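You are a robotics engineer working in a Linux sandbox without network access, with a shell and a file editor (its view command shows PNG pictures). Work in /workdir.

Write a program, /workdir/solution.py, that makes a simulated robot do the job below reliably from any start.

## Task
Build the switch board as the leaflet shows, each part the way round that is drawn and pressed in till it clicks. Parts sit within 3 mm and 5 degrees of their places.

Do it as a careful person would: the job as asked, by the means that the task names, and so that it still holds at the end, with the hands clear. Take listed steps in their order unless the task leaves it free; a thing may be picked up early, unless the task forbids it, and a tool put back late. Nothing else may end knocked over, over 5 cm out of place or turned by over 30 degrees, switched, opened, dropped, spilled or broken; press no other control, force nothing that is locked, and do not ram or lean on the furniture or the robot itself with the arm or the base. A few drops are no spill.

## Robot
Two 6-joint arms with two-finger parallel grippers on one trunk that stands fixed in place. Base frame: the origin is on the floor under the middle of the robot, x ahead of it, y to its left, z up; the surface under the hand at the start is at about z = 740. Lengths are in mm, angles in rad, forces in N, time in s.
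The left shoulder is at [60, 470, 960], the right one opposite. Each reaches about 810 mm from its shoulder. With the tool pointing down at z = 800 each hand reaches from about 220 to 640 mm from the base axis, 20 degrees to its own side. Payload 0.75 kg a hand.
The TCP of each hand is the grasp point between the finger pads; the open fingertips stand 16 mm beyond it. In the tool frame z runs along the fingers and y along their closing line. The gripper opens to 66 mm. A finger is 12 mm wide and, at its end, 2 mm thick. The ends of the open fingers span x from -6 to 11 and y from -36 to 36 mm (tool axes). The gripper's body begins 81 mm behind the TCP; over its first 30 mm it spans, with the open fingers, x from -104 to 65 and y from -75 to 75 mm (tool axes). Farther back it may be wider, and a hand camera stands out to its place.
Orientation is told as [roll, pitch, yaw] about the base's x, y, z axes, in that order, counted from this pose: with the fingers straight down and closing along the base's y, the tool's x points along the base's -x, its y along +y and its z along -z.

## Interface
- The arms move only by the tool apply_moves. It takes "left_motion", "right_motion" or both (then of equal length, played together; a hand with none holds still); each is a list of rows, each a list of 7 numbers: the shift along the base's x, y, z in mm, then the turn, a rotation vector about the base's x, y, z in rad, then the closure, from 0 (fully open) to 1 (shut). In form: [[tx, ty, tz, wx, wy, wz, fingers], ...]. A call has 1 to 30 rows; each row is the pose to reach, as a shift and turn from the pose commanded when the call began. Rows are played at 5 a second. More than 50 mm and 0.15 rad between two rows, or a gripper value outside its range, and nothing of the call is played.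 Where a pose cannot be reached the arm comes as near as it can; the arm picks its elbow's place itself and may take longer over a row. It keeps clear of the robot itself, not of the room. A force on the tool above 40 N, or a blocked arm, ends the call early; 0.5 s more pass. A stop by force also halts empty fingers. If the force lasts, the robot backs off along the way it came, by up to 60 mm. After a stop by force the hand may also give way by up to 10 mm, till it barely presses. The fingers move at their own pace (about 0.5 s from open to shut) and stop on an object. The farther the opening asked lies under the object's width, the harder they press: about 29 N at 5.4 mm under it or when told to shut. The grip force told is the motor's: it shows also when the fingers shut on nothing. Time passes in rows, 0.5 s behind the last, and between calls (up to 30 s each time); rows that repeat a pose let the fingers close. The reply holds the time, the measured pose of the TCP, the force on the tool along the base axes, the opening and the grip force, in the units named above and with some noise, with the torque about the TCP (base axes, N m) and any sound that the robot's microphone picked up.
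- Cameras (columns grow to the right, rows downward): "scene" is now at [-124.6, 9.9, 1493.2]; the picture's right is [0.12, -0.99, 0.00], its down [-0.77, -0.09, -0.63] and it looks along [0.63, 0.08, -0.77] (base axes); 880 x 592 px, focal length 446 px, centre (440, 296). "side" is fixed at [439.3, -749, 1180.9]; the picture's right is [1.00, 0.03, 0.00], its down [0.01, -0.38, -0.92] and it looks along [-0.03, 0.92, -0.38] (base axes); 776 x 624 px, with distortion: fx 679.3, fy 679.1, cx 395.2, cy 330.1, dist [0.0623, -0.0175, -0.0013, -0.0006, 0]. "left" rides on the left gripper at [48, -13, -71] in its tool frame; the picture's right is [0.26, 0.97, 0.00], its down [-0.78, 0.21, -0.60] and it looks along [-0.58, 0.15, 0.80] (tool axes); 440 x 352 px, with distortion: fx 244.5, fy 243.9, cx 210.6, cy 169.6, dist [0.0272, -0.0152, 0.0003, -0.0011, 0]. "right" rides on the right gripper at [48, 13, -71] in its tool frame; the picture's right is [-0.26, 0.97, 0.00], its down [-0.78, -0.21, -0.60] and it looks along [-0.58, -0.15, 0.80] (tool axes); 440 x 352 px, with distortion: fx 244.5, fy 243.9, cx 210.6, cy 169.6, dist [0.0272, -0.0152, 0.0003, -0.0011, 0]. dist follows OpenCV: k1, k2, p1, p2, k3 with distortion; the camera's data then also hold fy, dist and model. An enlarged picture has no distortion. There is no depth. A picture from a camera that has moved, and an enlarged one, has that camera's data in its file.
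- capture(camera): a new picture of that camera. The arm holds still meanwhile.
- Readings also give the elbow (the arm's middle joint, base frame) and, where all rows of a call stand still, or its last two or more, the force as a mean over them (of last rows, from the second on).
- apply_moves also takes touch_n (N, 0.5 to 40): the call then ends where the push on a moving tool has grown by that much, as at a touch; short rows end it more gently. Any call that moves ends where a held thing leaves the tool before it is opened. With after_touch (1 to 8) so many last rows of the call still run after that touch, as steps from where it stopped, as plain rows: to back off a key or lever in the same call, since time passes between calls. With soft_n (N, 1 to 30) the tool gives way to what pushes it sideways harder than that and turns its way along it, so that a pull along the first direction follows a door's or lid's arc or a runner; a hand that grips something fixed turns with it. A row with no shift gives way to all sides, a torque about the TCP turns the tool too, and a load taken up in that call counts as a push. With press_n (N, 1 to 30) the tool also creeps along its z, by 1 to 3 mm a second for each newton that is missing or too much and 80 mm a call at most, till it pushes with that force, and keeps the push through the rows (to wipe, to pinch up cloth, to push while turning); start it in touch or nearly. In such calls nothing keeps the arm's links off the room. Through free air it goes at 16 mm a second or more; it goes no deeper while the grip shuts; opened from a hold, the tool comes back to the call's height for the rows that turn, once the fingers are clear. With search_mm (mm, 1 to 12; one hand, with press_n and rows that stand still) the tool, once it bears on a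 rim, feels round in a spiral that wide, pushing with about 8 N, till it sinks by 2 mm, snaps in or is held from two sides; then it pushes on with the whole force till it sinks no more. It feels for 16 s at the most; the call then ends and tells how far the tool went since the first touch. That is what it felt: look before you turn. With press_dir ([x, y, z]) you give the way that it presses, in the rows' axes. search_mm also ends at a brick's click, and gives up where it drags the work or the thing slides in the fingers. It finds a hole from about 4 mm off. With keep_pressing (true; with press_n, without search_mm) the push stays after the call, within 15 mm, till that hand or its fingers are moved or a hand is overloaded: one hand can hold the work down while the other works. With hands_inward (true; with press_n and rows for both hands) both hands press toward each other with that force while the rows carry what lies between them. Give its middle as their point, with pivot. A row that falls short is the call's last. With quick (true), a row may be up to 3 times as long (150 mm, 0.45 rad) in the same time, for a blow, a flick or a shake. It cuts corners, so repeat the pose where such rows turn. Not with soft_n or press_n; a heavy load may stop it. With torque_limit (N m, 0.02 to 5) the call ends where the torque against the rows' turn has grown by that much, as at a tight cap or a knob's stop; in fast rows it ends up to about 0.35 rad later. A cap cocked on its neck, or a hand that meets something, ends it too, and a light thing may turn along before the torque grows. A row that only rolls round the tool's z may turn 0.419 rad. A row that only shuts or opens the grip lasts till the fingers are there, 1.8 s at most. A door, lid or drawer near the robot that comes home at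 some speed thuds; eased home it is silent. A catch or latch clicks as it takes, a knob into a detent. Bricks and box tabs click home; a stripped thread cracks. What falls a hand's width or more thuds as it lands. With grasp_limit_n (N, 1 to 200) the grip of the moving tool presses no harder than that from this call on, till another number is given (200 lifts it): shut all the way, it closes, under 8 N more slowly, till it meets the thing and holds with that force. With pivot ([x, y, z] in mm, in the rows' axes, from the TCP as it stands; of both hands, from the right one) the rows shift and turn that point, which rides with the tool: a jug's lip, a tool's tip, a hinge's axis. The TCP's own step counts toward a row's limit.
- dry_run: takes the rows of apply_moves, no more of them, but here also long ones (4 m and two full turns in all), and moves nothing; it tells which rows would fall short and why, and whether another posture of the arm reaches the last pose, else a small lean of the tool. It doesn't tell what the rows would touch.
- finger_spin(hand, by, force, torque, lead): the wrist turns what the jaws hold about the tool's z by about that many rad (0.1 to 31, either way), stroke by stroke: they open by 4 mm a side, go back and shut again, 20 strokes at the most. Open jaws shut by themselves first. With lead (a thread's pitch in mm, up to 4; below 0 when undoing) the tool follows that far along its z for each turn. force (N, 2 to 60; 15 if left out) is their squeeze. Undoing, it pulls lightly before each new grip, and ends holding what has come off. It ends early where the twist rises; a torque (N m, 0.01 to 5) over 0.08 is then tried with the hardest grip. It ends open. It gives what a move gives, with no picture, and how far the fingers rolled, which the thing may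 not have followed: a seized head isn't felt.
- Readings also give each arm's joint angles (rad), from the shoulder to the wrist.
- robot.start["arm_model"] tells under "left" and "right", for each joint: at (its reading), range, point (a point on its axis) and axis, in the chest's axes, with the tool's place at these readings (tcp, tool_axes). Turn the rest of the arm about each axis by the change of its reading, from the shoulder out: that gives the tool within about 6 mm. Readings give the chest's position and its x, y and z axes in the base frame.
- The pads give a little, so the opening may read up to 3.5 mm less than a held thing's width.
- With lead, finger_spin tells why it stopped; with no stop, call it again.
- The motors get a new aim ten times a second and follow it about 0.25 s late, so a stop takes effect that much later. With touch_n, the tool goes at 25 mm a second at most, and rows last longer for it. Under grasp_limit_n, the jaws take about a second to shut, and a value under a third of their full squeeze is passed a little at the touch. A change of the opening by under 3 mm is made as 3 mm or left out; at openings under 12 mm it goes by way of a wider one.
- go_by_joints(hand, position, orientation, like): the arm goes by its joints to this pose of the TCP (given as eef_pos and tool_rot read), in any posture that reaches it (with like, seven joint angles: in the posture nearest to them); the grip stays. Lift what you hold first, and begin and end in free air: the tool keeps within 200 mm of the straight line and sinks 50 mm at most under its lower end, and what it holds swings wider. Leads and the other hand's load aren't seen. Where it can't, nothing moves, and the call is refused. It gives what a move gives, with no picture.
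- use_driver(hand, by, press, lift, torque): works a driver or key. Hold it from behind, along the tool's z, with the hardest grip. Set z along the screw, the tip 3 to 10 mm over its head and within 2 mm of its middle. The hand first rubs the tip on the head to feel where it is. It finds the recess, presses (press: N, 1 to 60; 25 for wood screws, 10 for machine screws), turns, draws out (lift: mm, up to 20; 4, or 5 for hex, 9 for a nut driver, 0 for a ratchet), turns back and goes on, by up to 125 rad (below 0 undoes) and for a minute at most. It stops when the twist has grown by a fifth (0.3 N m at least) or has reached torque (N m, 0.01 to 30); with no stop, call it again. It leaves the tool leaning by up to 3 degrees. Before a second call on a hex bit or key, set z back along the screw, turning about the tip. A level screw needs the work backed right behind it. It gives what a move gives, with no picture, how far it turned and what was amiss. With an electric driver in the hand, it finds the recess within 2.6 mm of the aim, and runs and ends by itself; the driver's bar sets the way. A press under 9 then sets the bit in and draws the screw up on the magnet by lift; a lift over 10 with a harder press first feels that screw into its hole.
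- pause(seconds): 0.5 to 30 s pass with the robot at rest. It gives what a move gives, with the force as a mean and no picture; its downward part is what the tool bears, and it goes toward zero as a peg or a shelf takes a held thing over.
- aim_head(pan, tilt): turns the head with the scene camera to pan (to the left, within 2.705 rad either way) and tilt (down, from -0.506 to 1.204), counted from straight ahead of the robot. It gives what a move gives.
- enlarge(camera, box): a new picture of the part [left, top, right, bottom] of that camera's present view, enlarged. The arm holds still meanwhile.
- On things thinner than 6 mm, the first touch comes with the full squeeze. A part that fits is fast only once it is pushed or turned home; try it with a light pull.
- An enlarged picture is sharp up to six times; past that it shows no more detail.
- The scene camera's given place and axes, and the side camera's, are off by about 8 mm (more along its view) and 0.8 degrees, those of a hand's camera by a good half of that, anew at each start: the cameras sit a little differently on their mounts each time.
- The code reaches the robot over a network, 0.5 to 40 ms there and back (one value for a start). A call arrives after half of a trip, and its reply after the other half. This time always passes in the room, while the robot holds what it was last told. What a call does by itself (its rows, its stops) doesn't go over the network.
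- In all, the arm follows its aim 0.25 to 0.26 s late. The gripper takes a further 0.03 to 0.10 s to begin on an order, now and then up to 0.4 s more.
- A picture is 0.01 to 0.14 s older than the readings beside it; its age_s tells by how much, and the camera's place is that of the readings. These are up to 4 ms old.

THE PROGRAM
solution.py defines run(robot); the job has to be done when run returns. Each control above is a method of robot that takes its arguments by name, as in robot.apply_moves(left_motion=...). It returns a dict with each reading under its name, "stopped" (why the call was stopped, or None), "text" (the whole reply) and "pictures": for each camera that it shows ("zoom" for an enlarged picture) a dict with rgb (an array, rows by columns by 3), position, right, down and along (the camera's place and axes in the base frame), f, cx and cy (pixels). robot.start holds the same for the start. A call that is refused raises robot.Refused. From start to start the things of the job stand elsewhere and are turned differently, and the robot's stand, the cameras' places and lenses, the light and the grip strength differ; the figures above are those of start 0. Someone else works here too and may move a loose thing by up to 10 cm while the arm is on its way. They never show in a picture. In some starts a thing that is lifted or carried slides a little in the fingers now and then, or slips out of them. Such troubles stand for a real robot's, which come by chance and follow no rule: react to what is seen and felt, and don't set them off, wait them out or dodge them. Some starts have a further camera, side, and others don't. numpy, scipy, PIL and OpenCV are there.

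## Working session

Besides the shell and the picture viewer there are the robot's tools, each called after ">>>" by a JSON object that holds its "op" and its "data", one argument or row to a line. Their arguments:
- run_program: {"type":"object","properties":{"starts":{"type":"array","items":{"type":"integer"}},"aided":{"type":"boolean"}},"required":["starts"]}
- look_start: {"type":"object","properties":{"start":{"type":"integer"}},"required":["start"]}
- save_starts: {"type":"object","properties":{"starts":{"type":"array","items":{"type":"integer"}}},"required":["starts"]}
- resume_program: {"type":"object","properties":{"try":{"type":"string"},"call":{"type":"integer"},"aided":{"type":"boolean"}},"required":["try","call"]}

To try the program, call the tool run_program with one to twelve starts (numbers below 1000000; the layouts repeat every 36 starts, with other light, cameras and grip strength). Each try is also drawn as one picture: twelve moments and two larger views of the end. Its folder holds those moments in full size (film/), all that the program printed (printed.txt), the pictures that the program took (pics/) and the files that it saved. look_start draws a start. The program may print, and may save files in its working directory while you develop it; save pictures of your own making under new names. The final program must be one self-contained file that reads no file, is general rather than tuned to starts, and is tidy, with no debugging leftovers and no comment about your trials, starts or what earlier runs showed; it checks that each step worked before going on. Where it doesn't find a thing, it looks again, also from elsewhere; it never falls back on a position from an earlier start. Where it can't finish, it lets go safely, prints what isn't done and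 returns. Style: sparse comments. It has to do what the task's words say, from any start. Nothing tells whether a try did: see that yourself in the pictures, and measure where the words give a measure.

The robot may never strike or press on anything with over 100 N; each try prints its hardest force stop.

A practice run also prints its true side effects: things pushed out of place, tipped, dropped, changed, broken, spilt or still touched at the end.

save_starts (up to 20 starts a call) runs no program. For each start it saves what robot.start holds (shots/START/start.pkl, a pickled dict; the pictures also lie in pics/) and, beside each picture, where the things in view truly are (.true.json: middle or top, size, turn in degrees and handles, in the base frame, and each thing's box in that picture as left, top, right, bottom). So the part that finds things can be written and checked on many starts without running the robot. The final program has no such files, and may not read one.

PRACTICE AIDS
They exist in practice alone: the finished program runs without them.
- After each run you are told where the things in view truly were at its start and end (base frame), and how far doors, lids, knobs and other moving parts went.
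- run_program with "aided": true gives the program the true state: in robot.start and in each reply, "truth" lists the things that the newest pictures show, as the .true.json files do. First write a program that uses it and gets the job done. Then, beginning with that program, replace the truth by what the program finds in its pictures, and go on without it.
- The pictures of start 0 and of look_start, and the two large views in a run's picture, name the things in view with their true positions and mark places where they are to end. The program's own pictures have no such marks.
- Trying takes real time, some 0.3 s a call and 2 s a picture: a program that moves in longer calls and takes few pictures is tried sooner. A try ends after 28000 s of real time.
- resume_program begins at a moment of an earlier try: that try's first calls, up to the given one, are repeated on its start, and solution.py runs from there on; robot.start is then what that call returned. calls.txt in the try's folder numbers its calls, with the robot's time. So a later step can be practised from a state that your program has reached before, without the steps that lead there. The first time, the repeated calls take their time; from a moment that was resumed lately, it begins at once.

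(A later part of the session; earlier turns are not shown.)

```bash
cd /workdir && cat src/geom.py src/parts.py
```

```text
import functools
import itertools

import cv2
import numpy as np
from scipy.optimize import linear_sum_assignment
from scipy.spatial import ConvexHull
from scipy.spatial.transform import Rotation

BENCH_Z = 740.0
X, Y, Z = np.eye(3)


# ---------------------------------------------------------------- poses

def pose(shift=(0, 0, 0), turn=(0, 0, 0)):
    T = np.eye(4)
    T[:3, :3] = cv2.Rodrigues(np.array(turn, float))[0]
    T[:3, 3] = shift
    return T


def flat(x, y, z, yaw=0.0):
    return pose((x, y, z), (0, 0, yaw))


def raised(T, height):
    return pose(height * Z) @ T


def inv(T):
    out = np.eye(4)
    out[:3, :3] = T[:3, :3].T
    out[:3, 3] = -T[:3, :3].T @ T[:3, 3]
    return out


def apply(T, points):
    return np.asarray(points, float) @ T[:3, :3].T + T[:3, 3]


def rotvec(T):
    return Rotation.from_matrix(T[:3, :3]).as_rotvec()


def twist(T):
    return np.r_[T[:3, 3], rotvec(T)]


def yaw_of(T):
    return np.arctan2(T[1, 0] - T[0, 1], T[0, 0] + T[1, 1])


def tilt_of(T):
    return np.arccos(np.clip(T[2, 2], -1, 1))


def wrap(angle, period=2 * np.pi):
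    return (angle + period / 2) % period - period / 2


def norm(v):
    return np.linalg.norm(v, axis=-1)


def unit(v):
    return v / np.maximum(norm(v), 1e-9)[..., None]
from track import *


# ---------------------------------------------------------------- the kit
# Axes of every part as it sits in the board: x to the back, y to the left, z up.

def ring(paint, length, width, hole_length, hole_width, z0, z1, x=0.0, y=0.0):
    ends = [block(paint, (length - hole_length) / 2, width, z0, z1, x + s * (length + hole_length) / 4, y)
            for s in (-1, 1)]
    sides = [block(paint, length, (width - hole_width) / 2, z0, z1, x, y + s * (width + hole_width) / 4)
             for s in (-1, 1)]
    return ends + sides


def body(width):
    return block('black', 39.25, width, 0.8, 18)


def module(paint, slots=1):
    return [block(paint, 44.2, 22.3 * slots - 0.6, 17.8, 28.3), body(PITCH * slots - 4.5)]


def rocker(paint):
    profile = ((0, 28), (0, 28.7), (20, 32), (20, 28))
    return module(paint) + [(paint, np.array([(s * x, y, z) for x, z in profile for y in (-9, 9)])) for s in (-1, 1)]


def link(paint):
    screws = [disc('grey', 4.6, 21, 22, 0, 8.5 * k, sides=8) for k in range(-2, 3)]
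    return [block(paint, 13.7, 49.7, 0.4, 14.8), block('brass', 8.9, 43.8, 14.8, 21)] + screws


def regulator():
    dots = [disc('mark', 2.4, 27, 28.4, 18.5 * np.cos(a), 18.5 * np.sin(a), sides=6) for a in np.arange(8) * np.pi / 4]
    return module('white', 2) + dots + [disc('grey', 6, 28, 34.5, sides=8), disc('grey', 6, 34.5, 38.5, sides=8, top=2.6)]


def grid_frame():
    solids = ring('steel', 166, 204, 129.8, 176.2, -4, 0)
    solids += [block('steel', 50.2, 204, -4, 0), block('grey', 11.4, 119.5, 0, 11.7)]
    for x, ribs in ((ROW, (2, 1, -1, -2, -3)), (-ROW, (3, 2, 1, -1, -2, -3))):
        solids += [block('steel', 41, 3.8, -4, 0, x, k * PITCH) for k in ribs]
    return solids


def back_box():
    solids = ring('wood', 166, 204, 151, 189, 5, 51.7) + [block('wood', 160, 200, 5, 9.6), block('pine', 194, 232, 0, 5)]
    for paint, y in (('blue', 45), ('green', -45)):
        solids += ring(paint, 21.3, 57.4, 15, 51, 9.6, 16.4, 0, y)
    for sx, sy in itertools.product((-1, 1), repeat=2):
        solids += [block('pine', 44, 13, 5, 21, sx * 74.5, sy * 109), block('pine', 13, 44, 5, 21, sx * 90, sy * 93.5)]
    return solids


ROW, PITCH = 45.0, 22.5
SHAPES = {
    'box': Shape(*back_box()),
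    'frame': Shape(*grid_frame()),
    'cover': Shape(*ring('beige', 174, 212, 136.1, 181.4, -7, 0), *ring('beige', 43.9, 190, 13.9, 121.7, -7, 0)),
    'neutral link': Shape(*link('blue')),
    'earth link': Shape(*link('green')),
    'outlet': Shape(*module('white', 2), disc('mark', 8.5, 27, 28.4, 11.1),
                    disc('mark', 6.2, 27, 28.4, -8.9, 9.5), disc('mark', 6.2, 27, 28.4, -8.9, -9.5)),
    'regulator': Shape(*regulator()),
    'switch': Shape(*rocker('white')),
    'bell push': Shape(*rocker('beige'), disc('blue', 12, 28, 31.5)),
    'neon': Shape(*module('white'), block('red', 27.8, 13.8, 28, 29.6)),
    'aerial outlet': Shape(*module('grey'), disc('brass', 9.5, 28, 33.5), disc('mark', 6, 33, 33.6)),
    'fuse base': Shape(*ring('slate', 44.3, 21.9, 26.5, 10.4, 17.8, 28.5), body(18)),
    'fuse carrier': Shape(block('orange', 31, 13.5, 8, 18.7), block('grey', 26, 9.5, 0.6, 8)),
    'knob': Shape(disc('knob', 29.1, 0, 13.5, sides=24), disc('mark', 7, -0.1, 1)),
}

FAMILIES = [{'outlet', 'regulator'}, {'switch', 'neon', 'aerial outlet', 'bell push'}]


class Thing:
    def __init__(self, kind, T):
        self.kind, self.shape, self.T = kind, SHAPES[kind], T
        self.large, self.quality = self.shape.radius > 60, 0.0

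    @property
    def middle(self):
        return apply(self.T, self.shape.middle)

    def distance(self, point):
        return self.shape.distance(apply(inv(self.T), [point]))[0]


def solids_of(things, but=()):
    return [(thing.shape, thing.T) for thing in things if thing not in but]


def look_alikes(kind):
    """Turns of a part that only small details tell apart."""
    quarters = {'outlet': (0, 1, 2, 3), 'regulator': (0, 1), 'frame': (0, 2)}.get(kind, (0,))
    return [flat(0, 0, 0, k * np.pi / 2) for k in quarters]


def symmetries(kind):
    count = {'outlet': 1, 'frame': 1, 'knob': 24}.get(kind, 2)
    return [flat(0, 0, 0, k * 2 * np.pi / count) for k in range(count)]


class Step:
    """A place in the board. Entry and release are the heights over it at which the part engages and is let go."""

    def __init__(self, stage, kind, x, y, z, entry, release):
        self.stage, self.kind, self.place, self.entry, self.release = stage, kind, flat(x, y, z), entry, release
        self.thing, self.done = None, False


FRAME_Z = 55.7


def slot(stage, kind, row, column):
    return Step(stage, kind, row * ROW, column * PITCH, FRAME_Z - 17.8, 17.8, 12)


BACK, FRONT = 1, -1
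STEPS = [
    Step(2, 'neutral link', 0, 45, 9.6, 6.8, 2), Step(2, 'earth link', 0, -45, 9.6, 6.8, 2),
    Step(3, 'frame', 0, 0, FRAME_Z, 7, 2),
    slot(4, 'outlet', BACK, 0), slot(4, 'outlet', BACK, 3), slot(4, 'regulator', FRONT, 0),
    slot(5, 'switch', BACK, 1.5), slot(5, 'switch', BACK, -1.5), slot(5, 'switch', FRONT, 2.5),
    slot(5, 'switch', FRONT, 3.5), slot(5, 'switch', FRONT, -1.5), slot(5, 'switch', FRONT, -3.5),
    slot(6, 'fuse base', BACK, -2.5), slot(6, 'neon', BACK, -3.5),
    slot(6, 'aerial outlet', FRONT, -2.5), slot(6, 'bell push', FRONT, 1.5),
    Step(7, 'fuse carrier', ROW, -2.5 * PITCH, FRAME_Z + 2.7, 8, 3), Step(7, 'knob', -ROW, 0, FRAME_Z + 10.5, 10, 3),
    Step(8, 'cover', 0, 0, FRAME_Z + 7, 11.7, 12),
]


# ---------------------------------------------------------------- the gripper

TIP = np.array([3.4, 0.0, 16.2])


def finger(side, length):
    """A finger of the shut gripper, in tool axes."""
    return 'black', np.array([TIP + (x, side * y, -d) for d in (0, length)
                              for x in (5.05 + 0.199 * d, -5.05 - 0.35 * d) for y in (0.098 * d, 1.42 + 0.454 * d)])


FINGERS = {side: Shape(finger(side, 70)) for side in (-1, 1)}


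def fingers(tool, opening):
    return [(shape, tool @ pose(side * opening / 2 * Y)) for side, shape in FINGERS.items()]


def finger_points(opening):
    depths = np.r_[0:24:3, 24:70:7]
    return np.array([TIP + (x, side * (opening / 2 + y), -d) for side in (-1, 1) for d in depths
                     for x in (5.05 + 0.199 * d, 0, -5.05 - 0.35 * d) for y in (0.098 * d, 1.42 + 0.454 * d)])


def lattice(low, high):
    return np.array(list(itertools.product(*(np.linspace(a, b, int((b - a) / 17) + 2) for a, b in zip(low, high)))))


HAND_POINTS = np.vstack([lattice(low, high) for low, high in (
    ((-27, -75, -100), (15, 75, -83)), ((30, -21, -80), (54, 21, -66)), ((50, -21, -92), (65, 21, -79)),
    ((-105, -26, -110), (-60, 26, -94)), ((-117, -26, -130), (-102, 26, -114)), ((-30, -33, -230), (30, 33, -180)))])


def hand(tip, heading, tilt):
    """Tool pose with the fingertips at a point, pointing down but for a tilt toward the heading."""
    return flat(*tip, heading) @ pose(turn=(np.pi - tilt) * Y) @ pose(-TIP)
```

```bash
cd /workdir && cat src/track.py src/kin.py
```

```text
from geom import *


# ---------------------------------------------------------------- shapes

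PAINT = {
    'bench': (105, 135, 115), 'white': (240, 245, 233), 'black': (40, 44, 42), 'slate': (68, 72, 72),
    'grey': (168, 178, 176), 'steel': (135, 142, 145), 'knob': (100, 108, 112), 'beige': (235, 222, 168),
    'blue': (48, 80, 160), 'green': (48, 135, 64), 'brass': (160, 135, 50), 'red': (215, 80, 78),
    'orange': (225, 150, 62), 'wood': (122, 80, 54), 'pine': (132, 98, 60), 'mark': (62, 64, 63),
}
PAINTS = list(PAINT)
COLOURS = np.array(list(PAINT.values()), float)


def block(paint, length, width, z0, z1, x=0.0, y=0.0):
    corners = itertools.product((x - length / 2, x + length / 2), (y - width / 2, y + width / 2), (z0, z1))
    return paint, np.array(list(corners))


def disc(paint, diameter, z0, z1, x=0.0, y=0.0, sides=12, top=None):
    a = np.arange(sides) * 2 * np.pi / sides
    rings = [np.c_[x + d / 2 * np.cos(a), y + d / 2 * np.sin(a), np.full(sides, z)]
             for d, z in ((diameter, z0), (top or diameter, z1))]
    return paint, np.vstack(rings)


class Shape:
    """A rigid thing made of painted convex solids."""

    def __init__(self, *solids):
        planes, paints, first, edges = [], [], [], []
        for paint, corners in solids:
            hull = ConvexHull(corners)
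            faces, face_of = np.unique(hull.equations.round(5) + 0.0, axis=0, return_inverse=True)
            first.append(len(planes))
            planes += list(faces)
            paints += [PAINTS.index(paint)] * len(faces)
            for i, k in itertools.product(range(len(face_of)), range(3)):
                if face_of[i] < face_of[hull.neighbors[i, k]]:
                    edges.append(corners[np.delete(hull.simplices[i], k)])
        self.planes, self.paints, self.first = np.array(planes), np.array(paints), np.array(first)
        self.edges = np.array(edges)
        self.solids = [corners for _, corners in solids]
        self.corners = np.vstack(self.solids)
        self.low, self.high = self.corners.min(0), self.corners.max(0)
        self.middle, self.radius = (self.low + self.high) / 2, norm(self.high - self.low) / 2

    def edge_points(self, step):
        a, b = self.edges[:, 0], self.edges[:, 1]
        counts = np.diff(np.r_[0, np.cumsum(norm(b - a)) / step].round()).astype(int)
        which = np.repeat(np.arange(len(a)), counts)
        share = (np.arange(len(which)) - (np.cumsum(counts) - counts)[which] + 0.5) / counts[which]
        return a[which] + share[:, None] * (b - a)[which], unit(b - a)[which]

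    def cast(self, origin, rays):
        """Distance to the first face that each ray meets, and that face."""
        slope = rays @ self.planes[:, :3].T + 1e-12
        t = -(self.planes[:, :3] @ origin + self.planes[:, 3]) / slope
        entering = np.where(slope < 0, t, -1e9)
        enter = np.maximum.reduceat(entering, self.first, axis=1)
        leave = np.minimum.reduceat(np.where(slope > 0, t, 1e9), self.first, axis=1)
        depth = np.where((enter < leave) & (enter > 0), enter, 1e9).min(1)
        return depth, np.abs(entering - depth[:, None]).argmin(1)

    def distance(self, points):
        """Lower bound of the distance from the surface, negative inside."""
        d = points @ self.planes[:, :3].T + self.planes[:, 3]
        return np.maximum.reduceat(d, self.first, axis=1).min(1)


def cast(things, origin, rays):
    """Depth, paint, face normal and owner of what each ray meets among (shape, pose) pairs."""
    depth = (BENCH_Z - origin[2]) / np.minimum(rays[:, 2], -1e-3)
    depth, paint, owner = depth + 30, np.zeros(len(rays), int), np.full(len(rays), -1)
    normal = np.tile(Z, (len(rays), 1))
    for k, (shape, T) in enumerate(things):
        centre = apply(T, shape.middle) - origin
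        near = np.flatnonzero(centre @ centre - np.maximum(rays @ centre, 0) ** 2 < shape.radius ** 2)
        if len(near):
            d, face = shape.cast(apply(inv(T), origin), rays[near] @ T[:3, :3])
            hit = d < depth[near]
            near, face = near[hit], face[hit]
            depth[near], paint[near], owner[near] = d[hit], shape.paints[face], k
            normal[near] = shape.planes[face, :3] @ T[:3, :3].T
    return depth, paint, normal, owner


def shaded(paint, normal):
    return COLOURS[paint] * (0.64 + 0.36 * np.maximum(normal[:, 2:], 0))


# ---------------------------------------------------------------- fitting shapes to pictures

class View:
    """A picture without distortion, and the pose of its camera."""

    def __init__(self, picture, blur=0.7):
        self.rgb = cv2.GaussianBlur(picture['rgb'].astype(np.float32), (0, 0), blur)
        self.f = picture['f']
        self.centre = np.array([picture['cx'], picture['cy']]) - 0.5
        self.size = np.array(self.rgb.shape[1::-1])
        self.told = np.eye(4)
        axes = np.c_[picture['right'], picture['down'], picture['along']]
        self.told[:3] = np.c_[Rotation.from_matrix(axes).as_matrix(), picture['position']]
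        self.T = self.told
        self.hidden = np.zeros(self.rgb.shape[:2], np.uint8)

    def project(self, points):
        p = apply(inv(self.T), points)
        return self.centre + self.f * p[..., :2] / np.maximum(p[..., 2:], 1.0)

    def rays(self, pixels):
        return unit(np.c_[(pixels - self.centre) / self.f, np.ones(len(pixels))]) @ self.T[:3, :3].T

    def sample(self, pixels, image=None):
        grid = pixels.astype(np.float32).reshape(len(pixels), -1, 2)
        image = self.rgb if image is None else image
        out = cv2.remap(image, grid, None, cv2.INTER_LINEAR, borderMode=cv2.BORDER_REPLICATE)
        return out.reshape(pixels.shape[:-1] + image.shape[2:])

    def shows(self, pixels, border=3):
        inside = ((pixels > border) & (pixels < self.size - 1 - border)).all(-1)
        column, row = np.moveaxis(np.clip(pixels.round().astype(int), 0, self.size - 1), -1, 0)
        return inside & (self.hidden[row, column] == 0)


class Outline:
    """The edges of some things that a view should show, with the change of colour across each."""

    def __init__(self, view, things, others=(), spacing=4.0):
        self.view = view
        origin = view.T[:3, 3]
        points, along = [], []
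        for shape, T in things:
            p, d = shape.edge_points(spacing * norm(apply(T, shape.middle) - origin) / view.f)
            points.append(apply(T, p))
            along.append(d @ T[:3, :3].T)
        points, along = np.vstack(points), np.vstack(along)
        keep = view.shows(view.project(points)) & (norm(np.cross(along, unit(points - origin))) > 0.3)
        points, along = points[keep], along[keep]
        scene = list(things) + list(others)
        keep = cast(scene, origin, unit(points - origin))[0] > norm(points - origin) - 0.3
        points, along = points[keep], along[keep]
        pixels = view.project(points)
        across = unit(view.project(points + 0.1 * along) - pixels)[:, ::-1] * (1, -1)
        (depth0, paint0, normal0, _), (depth1, paint1, normal1, _) = (
            cast(scene, origin, view.rays(pixels + side * across)) for side in (-1.5, 1.5))
        step = shaded(paint1, normal1) - shaded(paint0, normal0)
        keep = (paint0 != paint1) | (norm(normal1 - normal0) > 0.6) | (np.abs(depth1 - depth0) > 25)
        self.points, self.pixels, self.across, self.step = points[keep], pixels[keep], across[keep], step[keep]

    def strength(self, slope):
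        """How well colour slopes, given per edge point, agree with the expected change."""
        expected = np.einsum('nkc,nc->nk', slope, unit(self.step).astype(np.float32))
        doubt = np.clip(1.2 - norm(self.step) / 90, 0.0, 0.8)[:, None]
        return np.maximum(expected, doubt * norm(slope))

    def best_shifts(self, reach, count):
        """The shifts in the picture, up to reach pixels, at which the edges match best."""
        stride = max(1.0, reach / 14)
        image = cv2.GaussianBlur(self.view.rgb, (0, 0), 0.6 * stride)
        line = np.arange(-np.ceil(reach / stride), np.ceil(reach / stride) + 1) * stride
        shifts = np.stack(np.meshgrid(line, line), -1).reshape(-1, 2)
        at, half = self.pixels[:, None] + shifts, stride * self.across[:, None]
        s = self.strength(self.view.sample(at + half, image) - self.view.sample(at - half, image))
        score = (s / (s + 30)).mean(0) * (1 - 0.15 * (norm(shifts) / reach) ** 2)
        grid = score.reshape(len(line), -1)
        peaks = np.flatnonzero(grid >= cv2.dilate(grid, np.ones((3, 3))))
        return shifts[peaks[np.argsort(-score[peaks])[:count]]]

    def find(self, reach):
        """Offsets and weights of the three best edges across each point."""
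        line = np.arange(-np.ceil(reach) - 2, np.ceil(reach) + 3)
        at = self.pixels[:, None] + line[:, None] * self.across[:, None]
        side = self.across[:, None, ::-1] * (1, -1)
        profile = sum(self.view.sample(at + k * side) for k in (-1, 0, 1)) / 3
        s = self.strength(profile[:, 2:] - profile[:, :-2])
        before, middle, after = s[:, :-2], s[:, 1:-1], s[:, 2:]
        peak = (middle > before) & (middle >= after) & (middle > 4)
        offset = line[2:-2] + 0.5 * (after - before) / np.maximum(2 * middle - before - after, 1e-3) * peak
        weight = peak * middle ** 2 / (middle ** 2 + (9 + 0.12 * norm(self.step)[:, None]) ** 2)
        best = np.argsort(-weight, axis=1)[:, :3]
        return np.take_along_axis(offset, best, 1), np.take_along_axis(weight, best, 1)


def placed(T, things):
    return [(shape, T @ local) for shape, local in things]


class Fit:
    """Pose of a rigid group of things that best matches the edges in the views.

    sigma says how far (mm, rad) the pose may lie from the prior, along the prior's own axes."""

    def __init__(self, views, things, prior, sigma, others=(), start=None, reaches=(6, 3, 2), spacing=4.0):
        self.T = prior if start is None else start
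        self.score, self.count = 0.0, 0
        stiffness = np.diag(1 / np.square(sigma))
        self.cov = np.linalg.inv(stiffness)
        for reach in reaches:
            outlines = [Outline(view, placed(self.T, things), others, spacing) for view in views]
            found = [(o, apply(inv(self.T), o.points), *o.find(reach)) for o in outlines if len(o.points) > 5]
            if not found:
                self.score, self.count = 0.0, 0
                return
            for width in np.geomspace(reach * 0.7, max(0.6, reach * 0.2), 5):
                J, miss, weight = (np.concatenate(x) for x in zip(*(self.terms(*f, width) for f in found)))
                H = (J.T * weight) @ J / width ** 2 + stiffness
                step = np.linalg.solve(H, (J.T * weight) @ miss / width ** 2 - stiffness @ twist(inv(prior) @ self.T))
                self.T = self.T @ pose(step[:3], step[3:])
            self.score, self.count, self.cov = weight.mean(), len(weight), np.linalg.inv(H)

    def terms(self, outline, local, offsets, weights, width):
        view = outline.view
        C = inv(view.T) @ self.T
        p = apply(C, local)
        pixels = view.centre + view.f * p[:, :2] / p[:, 2:]
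        miss = offsets - ((pixels - outline.pixels) * outline.across).sum(1)[:, None]
        weights = weights * np.exp(-0.5 * (miss / width) ** 2)
        slope = np.c_[outline.across, -(outline.across * p[:, :2]).sum(1) / p[:, 2]] * view.f / p[:, 2:] @ C[:3, :3]
        mean = (miss * weights).sum(1) / (weights.sum(1) + 1e-9)
        return np.c_[slope, np.cross(local, slope)], mean, weights.max(1)


def search(view, things, prior, sigma, reach, others=(), count=4):
    """The best fit in one view when the things may show up to reach pixels from where they are expected."""
    outline = Outline(view, placed(prior, things), others, spacing=6)
    starts = [prior]
    if len(outline.points) > 10:
        depth = np.median(apply(inv(view.T), outline.points)[:, 2])
        starts = [pose(view.T[:3, :2] @ shift * depth / view.f) @ prior for shift in outline.best_shifts(reach, count)]
    reaches = (12, 7, 4, 2) if reach > 20 else (6, 3, 2)
    return max((Fit([view], things, prior, sigma, others, start, reaches) for start in starts), key=lambda f: f.score)


def mask(view, things, margin=4):
    """Leaves the part of a view that these things cover out of all fits."""
    u, v = np.meshgrid(np.arange(0, view.size[0], 4) + 1.5, np.arange(0, view.size[1], 4) + 1.5)
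    covered = cast(things, view.T[:3, 3], view.rays(np.c_[u.ravel(), v.ravel()]))[3].reshape(u.shape) >= 0
    covered = cv2.resize(covered.astype(np.uint8), None, fx=4, fy=4, interpolation=cv2.INTER_NEAREST)
    view.hidden = cv2.dilate(covered, np.ones((2 * margin + 1,) * 2))[:view.size[1], :view.size[0]]
from parts import *


# ---------------------------------------------------------------- arm kinematics

SIDES = {'left': -1, 'right': 1}
UPPER_ARM, FOREARM, HAND = np.array([59.55, 0, 300]), 300.0, 199.8
Q_LOW = np.array([-3.05, -1.81, 0.26, -3.05, -1.83, -3.05])
Q_HIGH = np.array([3.05, 1.2217, 3.10, 3.05, 2.19, 3.05])


def shoulder(side):
    return np.array([60.0, -470.0 * SIDES[side], 960.0])


def chain(side, q):
    """Tool pose, and a point and the axis of each joint."""
    s = SIDES[side]
    T, points, axes = np.eye(4), [], []
    for offset, axis, angle in zip((shoulder(side), 0 * Z, UPPER_ARM, FOREARM * Z, 0 * Z, 0 * Z),
                                   (s * Z, Y, Y, s * Z, Y, s * Z), q):
        T = T @ pose(offset, axis * angle)
        points.append(T[:3, 3])
        axes.append(T[:3, :3] @ axis)
    return T @ pose(HAND * Z), np.array(points), np.array(axes)


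def forward(side, q):
    return chain(side, q)[0]


def jacobian(side, q, point=(0, 0, 0)):
    T, points, axes = chain(side, q)
    return np.c_[np.cross(axes, apply(T, point) - points), axes].T


def inverse(side, T, lift_limit):
    """Joint angles for tool poses, and the spare reach of the wrist in mm."""
    s = SIDES[side]
    x, y, high = np.moveaxis(T[..., :3, 3] - HAND * T[..., :3, 2] - shoulder(side), -1, 0)
    heading, out = np.arctan2(y, x), np.hypot(x, y)
    upper, bend = norm(UPPER_ARM), np.arctan2(UPPER_ARM[0], UPPER_ARM[2])
    elbow_out, elbow_high = upper * np.sin(lift_limit + bend), upper * np.cos(lift_limit + bend)
    limit = np.where(high > 2 * elbow_high, np.sqrt(np.maximum((upper + FOREARM) ** 2 - high ** 2, 1)),
                     elbow_out + np.sqrt(np.maximum(FOREARM ** 2 - (high - elbow_high) ** 2, 1)))
    spare, out = limit - out, np.minimum(out, limit - 0.5)
    span = np.clip(np.hypot(out, high), 10, upper + FOREARM - 0.01)
    lift = np.arctan2(out, high) - np.arccos((upper ** 2 + span ** 2 - FOREARM ** 2) / (2 * upper * span)) - bend
    elbow = np.arccos((span ** 2 - upper ** 2 - FOREARM ** 2) / (2 * upper * FOREARM)) + bend
    h, pitch = heading[..., None], (lift + elbow)[..., None]
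    outward = np.cos(h) * T[..., 0, :3] + np.sin(h) * T[..., 1, :3]
    a = np.cos(pitch) * outward - np.sin(pitch) * T[..., 2, :3]
    b = np.cos(h) * T[..., 1, :3] - np.sin(h) * T[..., 0, :3]
    c = np.sin(pitch) * outward + np.cos(pitch) * T[..., 2, :3]
    return np.stack([s * heading, lift, elbow, s * np.arctan2(b[..., 2], a[..., 2]),
                     np.arccos(np.clip(c[..., 2], -1, 1)), s * np.arctan2(c[..., 1], -c[..., 0])], -1), spare
```

```bash
cd /workdir && cat src/arm.py src/world.py
```

```text
from kin import *


# ---------------------------------------------------------------- one arm

DOWN = pose(turn=np.pi * Y)
JOINT_STIFFNESS = np.array([43, 265, 227, 78, 37, 10.4]) * 1000.0
JOINT_SAG = np.array([23.3, 6.07, 2.58, 12.5, 26.2, 96]) / 1e6
JOINT_SLACK = np.array([2.5, 11, 5, 2.2, 4, 2.5]) / 1000
HAND_WEIGHT, ELBOW_WEIGHT = 5.8, 3.3


class Setback(Exception):
    """A step did not work out and has to be tried afresh."""


def gap(goal, T, point=(0, 0, 0)):
    """Shift of a point and turn, both along the base axes, that take T to goal."""
    return np.r_[apply(goal, point) - apply(T, point), rotvec(goal @ inv(T))]


def between(A, B, share):
    T = pose(turn=share * rotvec(B @ inv(A))) @ A
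    T[:3, 3] = A[:3, 3] + share * (B - A)[:3, 3]
    return T


class Arm:
    """Moves one arm in true poses: learns its calibration errors and takes up the slack in its joints."""

    def __init__(self, robot, side):
        self.robot, self.side = robot, side
        self.errors = np.zeros(18)
        self.doubt = np.diag(np.repeat([0.035, 0.035, 10, 0.015, 1, 0.008], 3) ** 2)
        self.read(robot.start)
        self.anchor()
        self.closure = 1 - min(self.opening, 66) / 66
        self.told_mount = inv(forward(side, self.q)) @ View(robot.start['pictures'][side]).told
        self.mount = self.told_mount

    def read(self, reply):
        self.q = np.delete(reply[self.side + '_joint angles'], 2)
        T = pose(reply[self.side + '_eef_pos'], Rotation.from_euler('xyz', reply[self.side + '_tool_rot']).as_rotvec())
        self.sharpen(T @ DOWN)
        self.opening = reply[self.side + '_opening']
        self.force = np.array(reply[self.side + '_contact_force'])
        self.reply = reply

    def sharpen(self, T):
        """Refines the rounded joint readings with a reading of the tool's pose."""
        scale = np.repeat([0.15, 0.0007], 3)
        A = np.vstack([jacobian(self.side, self.q) / scale[:, None], np.eye(6) / 0.0015])
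        miss = np.r_[gap(T, forward(self.side, self.q)) / scale, np.zeros(6)]
        self.q = self.q + np.linalg.lstsq(A, miss, rcond=None)[0]

    def tool_at(self, q):
        e = self.errors
        foot = pose(shoulder(self.side))
        return foot @ pose(e[6:9], e[9:12]) @ inv(foot) @ forward(self.side, q + e[:6]) @ pose(e[12:15], e[15:])

    def solve(self, T):
        """Joint readings for true tool poses, and the spare reach."""
        e = self.errors
        foot = pose(shoulder(self.side))
        local = foot @ inv(pose(e[6:9], e[9:12])) @ inv(foot) @ T @ inv(pose(e[12:15], e[15:]))
        q, spare = inverse(self.side, local, Q_HIGH[1] + e[1])
        return q - e[:6], spare

    def solve_near(self, T, like):
        q = self.solve(T)[0] + self.errors[:6]
        postures = [posture - self.errors[:6] for posture in (q, np.r_[q[:3], q[3] + np.pi, -q[4], q[5] + np.pi])]
        return like + min((wrap(posture - like) for posture in postures), key=lambda change: np.abs(change).sum())

    @property
    def tool(self):
        return self.tool_at(self.q)

    def learn(self, true_tool, cov):
        """Updates the joint, base and tool errors from one measured pose of the tool."""
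        prior = self.errors
        for _ in range(3):
            T = self.tool
            base = np.eye(6)
            base[:3, 3:] = np.cross(np.eye(3), T[:3, 3] - shoulder(self.side)).T
            H = np.c_[jacobian(self.side, self.q + self.errors[:6]), base, np.kron(np.eye(2), T[:3, :3])]
            gain = self.doubt @ H.T @ np.linalg.inv(H @ self.doubt @ H.T + cov + np.diag(np.repeat([0.4, 0.002], 3) ** 2))
            self.errors = prior + gain @ (gap(true_tool, T) + H @ (self.errors - prior))
        self.doubt = self.doubt - gain @ H @ self.doubt

    def give(self, q):
        """How far the joints sag under the arm's weight, and how far friction keeps them behind their aim."""
        torque = -HAND_WEIGHT * jacobian(self.side, q, -145 * Z)[2]
        torque[1] += ELBOW_WEIGHT * (UPPER_ARM[0] * np.cos(q[1]) + UPPER_ARM[2] * np.sin(q[1]))
        slack = JOINT_SLACK.copy()
        slack[1] += 1e-6 * abs(torque[1])
        return torque * JOINT_SAG, slack

    def anchor(self):
        self.aim, self.way = self.q - self.give(self.q)[0], np.zeros(6)

    def follow(self, path, opening=None, force=(0, 0, 0), free=True, **options):
        """Plays a list of joint targets, each led by sag and slack and by the spring of the given force."""
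        if opening is not None:
            self.closure = float(np.clip(1 - opening / 66, 0, 1))
        aims, before = [], self.q
        for q in path:
            moving = np.abs(q - before) > 0.001
            self.way, before = np.where(moving, np.sign(q - before), self.way), np.where(moving, q, before)
            sag, slack = self.give(q)
            spring = np.array(force, float) @ jacobian(self.side, q, TIP)[:3] / JOINT_STIFFNESS
            aims.append(np.clip(q - sag + self.way * slack + spring, Q_LOW, Q_HIGH))
        rows = []
        for a, b in zip([self.aim] + aims, aims):
            for count in itertools.count(int(np.abs(b - a).max() / 0.25) + 1):
                line = np.linspace(a, b, count + 1)
                poses = [forward(self.side, q) for q in line]
                steps = np.array([gap(B, A) for A, B in zip(poses, poses[1:])])
                if norm(steps[:, :3]).max() < 45 and norm(steps[:, 3:]).max() < 0.145:
                    break
            rows += list(line[1:])
        last = norm(steps[-1, :3]) + 200 * norm(steps[-1, 3:])
        rows += rows[-1:] * (4 if last > 12 else 2 if last > 2 else 1)
        start = self.q
        for k in range(0, len(rows), 30):
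            origin = forward(self.side, self.aim)
            self.aim = rows[k:k + 30][-1]
            self.play([gap(forward(self.side, q), origin) for q in rows[k:k + 30]], **options)
        LOG.append(dict(side=self.side, goal=path[-1], aim=self.aim, way=self.way, q=self.q, start=start, free=free, tool=self.tool, force=self.force, push=force, text=self.reply['text'], tag=TAG[0]))  # DEV
        if free:
            sag, slack = self.give(self.q)
            lead = self.aim + sag - self.q
            moved = (self.q - start) * self.way > 0.002
            self.aim = self.aim + 0.7 * (np.where(moved, self.way * slack, np.clip(lead, -slack, slack)) - lead)

    def play(self, rows, **options):
        motion = [[*map(float, row), self.closure] for row in rows]
        reply = self.robot.apply_moves(**{self.side + '_motion': motion}, **options)
        self.read(reply)
        if reply['stopped'] or 'out of reach' in reply['text']:
            self.anchor()
            raise Setback(reply['stopped'] or 'a pose was out of reach')

    def line(self, A, B, step=30.0):
        miss = gap(B, A)
        count = int(max(norm(miss[:3]) / step, norm(miss[3:]) / 0.12)) + 1
        path = [self.q]
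        for k in range(count):
            path.append(self.solve_near(between(A, B, (k + 1) / count), path[-1]))
        return path[1:]

    def move(self, goal, step=30.0, **options):
        self.follow(self.line(self.tool, goal, step), **options)

    def settle(self, goal, point=TIP, within=0.5, tries=5):
        for _ in range(tries):
            miss = gap(goal, self.tool, point)
            if norm(miss[:2]) < within and abs(miss[2]) < 3 * within and norm(miss[3:]) < 0.025 * within:
                return
            self.move(goal)

    def grip(self, opening, **options):
        self.closure = float(np.clip(1 - opening / 66, 0, 1))
        self.play(np.zeros((2, 6)), **options)

    def look(self, box=(0, 0, 440, 352)):
        picture = self.robot.enlarge(camera=self.side, box=[float(v) for v in box])['pictures']['zoom']
        view = View(picture)
        self.sharpen(view.told @ inv(self.told_mount))
        view.T = self.tool @ self.mount
        LOG.append(dict(side=self.side, pic=picture, T=view.T, tool=self.tool, q=self.q, opening=self.opening, tag=TAG[0], time=self.reply['time_s']))  # DEV
        return view

    def calibrate_camera(self):
        """Finds the true mount of the hand camera from the outline of the open fingers."""
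        view = self.look()
        whole, ends = (Shape(*[('black', finger(k, length)[1] + k * self.opening / 2 * Y) for k in (-1, 1)])
                       for length in (70, 36))
        whole.edges = ends.edges
        fit = search(view, [(whole, np.eye(4))], self.tool, np.repeat([3, 0.004], 3), 25)
        if fit.score > 0.4:
            self.mount = inv(fit.T) @ view.T
        return fit.score > 0.4

    def locate(self, things, held=()):
        """Takes a picture, and learns from the known things in it where the hand truly is."""
        view = self.look()
        mask(view, fingers(self.tool, self.opening) + list(held))
        pivot = pose(self.tool[:3, 3])
        fit = search(view, placed(inv(pivot), things), pivot, np.repeat([10, 0.08], 3), 35)
        before = self.tool
        if fit.score > 0.4:
            self.learn(pivot @ inv(fit.T) @ self.tool, 4 * fit.cov)
        print('locate', self.side, round(fit.score, 2), gap(pivot @ inv(fit.T) @ before, before)[:3].round(1))  # DEV
        view.T = self.tool @ self.mount
        mask(view, fingers(self.tool, self.opening), 2)
        return view


LOG, TAG = [], [None]  # DEV
from survey import *


# ---------------------------------------------------------------- what lies where

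CELL, MAP_CORNER = 2.0, np.array([-100.0, -900.0])
MAP = MAP_CORNER + CELL * np.moveaxis(np.mgrid[:550, :900], 0, -1)
BATTEN_Z = BENCH_Z + 14
SIDES_UP = [pose(turn=np.pi / 2 * axis) for axis in (0 * X, X, -X, Y, -Y, 2 * X)]


def cell_of(points):
    index = ((points[..., :2] - np.float32(MAP_CORNER)) / CELL + 0.5).astype(np.int32)
    return np.clip(index[..., 0], 0, len(MAP) - 1) * MAP.shape[1] + np.clip(index[..., 1], 0, MAP.shape[1] - 1)


def stances(shape, sides_up, count, span=2 * np.pi, floor=BENCH_Z):
    """Poses in which a shape stands on the floor, with its middle over the origin."""
    standing = [pose(np.r_[-apply(side, shape.middle)[:2], floor - apply(side, shape.corners)[:, 2].min()]) @ side
                for side in sides_up]
    if 0 <= shape.low[2] < 1:
        standing[0][2, 3] = floor
    return [flat(0, 0, 0, k * span / count) @ T for T in standing for k in range(count)]


def heights(solids):
    """Map of the tops of convex solids."""
    layer = np.full(MAP.shape[:2], BENCH_Z, np.float32)
    for points in sorted(solids, key=lambda p: p[:, 2].max()):
        outline = cv2.convexHull(np.int32(16 * (points[:, 1::-1] - MAP_CORNER[::-1]) / CELL))
        cv2.fillConvexPoly(layer, outline, float(points[:, 2].max()), shift=4)
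    return layer


def room_in(free):
    return CELL * cv2.distanceTransform(np.uint8(free), cv2.DIST_L2, 5)


class Terrain:
    """The heights of everything on the bench but one thing."""

    def __init__(self, world, but=None):
        solids = [apply(T, solid) for shape, T in solids_of(world.things, [but]) for solid in shape.solids]
        self.bench, self.known = world.bench, heights(solids)
        self.height = np.maximum(world.clutter, self.known)
        self.widened = {margin: grow(self.height, int(margin / CELL)) for margin in (0, 4, 12)}

    def clearance(self, points, margin):
        """Least height of each set of points over whatever lies within the margin of them."""
        return (points[..., 2] - self.widened[margin].take(cell_of(points))).min(-1)

    def free_places(self, thing, sides_up):
        """Poses in which a thing could be set down for a new grip."""
        floor = BATTEN_Z if thing.large else BENCH_Z
        room = room_in(self.bench & (self.known == BENCH_Z) & (self.height <= floor))
        size = thing.shape.high - thing.shape.low
        merit = np.minimum(room, thing.shape.radius + 35) - 0.05 * norm(MAP - (350, 0))
        merit[(room < size[:2].min() / 2 + 5) | (MAP[..., 0] > (680 if thing.large else 560))] = -np.inf
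        x, y = np.meshgrid(*np.linspace(thing.shape.low, thing.shape.high, 15).T[:2])
        footprint = np.r_[np.c_[x.ravel(), y.ravel(), 0 * x.ravel()], thing.shape.corners]
        places = []
        for _ in range(20):
            if merit.max() > -np.inf:
                spot = MAP.reshape(-1, 2)[merit.argmax()]
                merit[norm(MAP - spot) < (30 if thing.large else 60)] = -np.inf
                places += [flat(*spot, 0) @ T for T in stances(thing.shape, sides_up, 16, floor=floor)]
        return [T for T in places if room.take(cell_of(apply(T, footprint))).min() > (4 if thing.large else 10)]


class World:
    """The box, the parts and the clutter, in axes that are levelled on the box."""

    def __init__(self):
        self.things, self.fitted = [], []
        self.correction = np.eye(4)

    @property
    def loose(self):
        return [thing for thing in self.things if thing not in self.fitted]

    def missing(self):
        kinds = ['box'] + [step.kind for step in STEPS]
        for thing in self.things:
            kinds.remove(thing.kind)
        return sorted(kinds, key=lambda kind: -SHAPES[kind].radius)

    def survey(self, tiles):
        """Brings the places of the loose parts and the clutter up to date from the head's pictures."""
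        view = Overview(tiles, self.correction)
        first = not self.things
        if first:
            self.find_box(view)
        for thing in self.loose:
            seen = view.examine(thing.kind, thing.T, (3, 3, 1, 0.02, 0.02, 0.1), solids_of(self.things, [thing]))
            if seen.quality > max(0.18, 0.7 * thing.quality):
                thing.T = seen.T
            else:
                self.things.remove(thing)
        self.find_parts(view, SIDES_UP[:1] if first else SIDES_UP)
        self.map_clutter(view)
        return view

    def find_large(self, view, kind, floor, sigma):
        others = solids_of(self.things)
        where = cv2.blur(np.float32(view.bench & ~view.bare), (40, 40)) > 0.4
        turns = stances(SHAPES[kind], SIDES_UP[:1], 24, (2 if kind == 'box' else 1) * np.pi, floor)
        found = [Thing(kind, None)]
        for T in view.guesses(SHAPES[kind], turns, where, 4):
            for start in (T, self.resting(view, SHAPES[kind], T))[:2 if others else 1]:
                if best_of(found).quality < 0.45:
                    found += view.identify([kind], view.examine(kind, start, sigma, others).T, sigma, others)
        return [thing for thing in [best_of(found)] if thing.quality > (0.13 if kind == 'box' else 0.3)]

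    def find_box(self, view):
        sigma = (10, 10, 10, 0.02, 0.02, 0.2)
        found = self.find_large(view, 'box', BENCH_Z, sigma)
        if not found:
            raise Setback('the box is not in sight')
        box = found[0]
        for _ in range(3):
            level = flat(*box.T[:2, 3], BENCH_Z, yaw_of(box.T))
            self.correction = level @ inv(box.T) @ self.correction
            view.T = self.correction @ view.told
            box = view.examine('box', level, sigma, [])
        box.T = level
        self.things, self.fitted = [box], [box]

    def resting(self, view, shape, T):
        """Slides a pose on the bench along the line of sight onto whatever large thing is in the way."""
        eye, middle = view.T[:3, 3], apply(T, shape.middle)
        rays = unit(apply(T, shape.corners) - eye)
        depth, _, normal, owner = cast(solids_of(t for t in self.things if t.large or t in self.fitted), eye, rays)
        level = np.where((owner >= 0) & (normal[:, 2] > 0.8), eye[2] + depth * rays[:, 2], BENCH_Z)
        rise = np.percentile(level, 80 if shape.radius > 60 else 50) - BENCH_Z
        return pose(rise * (eye - middle) / (eye - middle)[2]) @ T

    def find_parts(self, view, sides_up):
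        for kind in self.missing():
            if SHAPES[kind].radius > 60:
                self.things += self.find_large(view, kind, BATTEN_Z, (10, 10, 15, 0.08, 0.08, 0.2))
        kinds = [kind for kind in self.missing() if SHAPES[kind].radius < 60]
        where = (grow(view.bench, 7) > 0) & (cv2.blur(np.float32(view.bare), (5, 5)) < 0.6)
        where &= (grow(view.bare | view.covered(solids_of(self.things), 0), 25) > 0) & view.unexplained(solids_of(self.things))
        upright = len(sides_up) == 1
        turns = {kind: stances(SHAPES[kind], sides_up, 12, np.pi) for kind in kinds}
        sigma = (5, 5, 1, 0.005, 0.005, 0.2) if upright else (4, 4, 4, 0.15, 0.15, 0.15)
        settle = (lambda shape, T: T) if upright else (lambda shape, T: self.resting(view, shape, T))
        self.things += view.detect(kinds, turns, sigma, where, solids_of(self.things), settle)

    def map_clutter(self, view):
        """Estimates the heights of all that is not part of the job from its width."""
        pixels = (view.project(np.dstack([MAP, np.full(MAP.shape[:2], BENCH_Z + 5)])) + 0.5) / COARSE - 0.5

        def on_map(marks):
            return cv2.remap(np.uint8(marks), np.float32(pixels), None, cv2.INTER_NEAREST)

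        strange = on_map(view.bench & ~view.bare & ~view.covered(solids_of(self.things), 2))
        strange = cv2.morphologyEx(strange, cv2.MORPH_OPEN, np.ones((4, 4)))
        self.bench = room_in(on_map(view.bench)) > 15
        height = np.maximum(2.2 * grow(room_in(strange), 8), 22)
        wooden = cv2.blur(np.float32(on_map(view.like[PAINTS.index('pine')] > 0.3)), (11, 11)) > 0.1
        self.clutter = np.where(strange & self.bench, np.where(wooden & (height < 36), BATTEN_Z, BENCH_Z + height), BENCH_Z)
        for thing in self.loose:
            if thing.large:
                corners = apply(thing.T, thing.shape.corners)
                under = grow(heights([corners]), 4) > BENCH_Z
                self.clutter[under] = np.clip(corners[:, 2].min(), BENCH_Z + 1, BATTEN_Z)
        self.clutter[MAP[..., 0] < 160] = 835
        for side in SIDES:
            self.clutter[norm(MAP - shoulder(side)[:2]) < 110] = 1000
```

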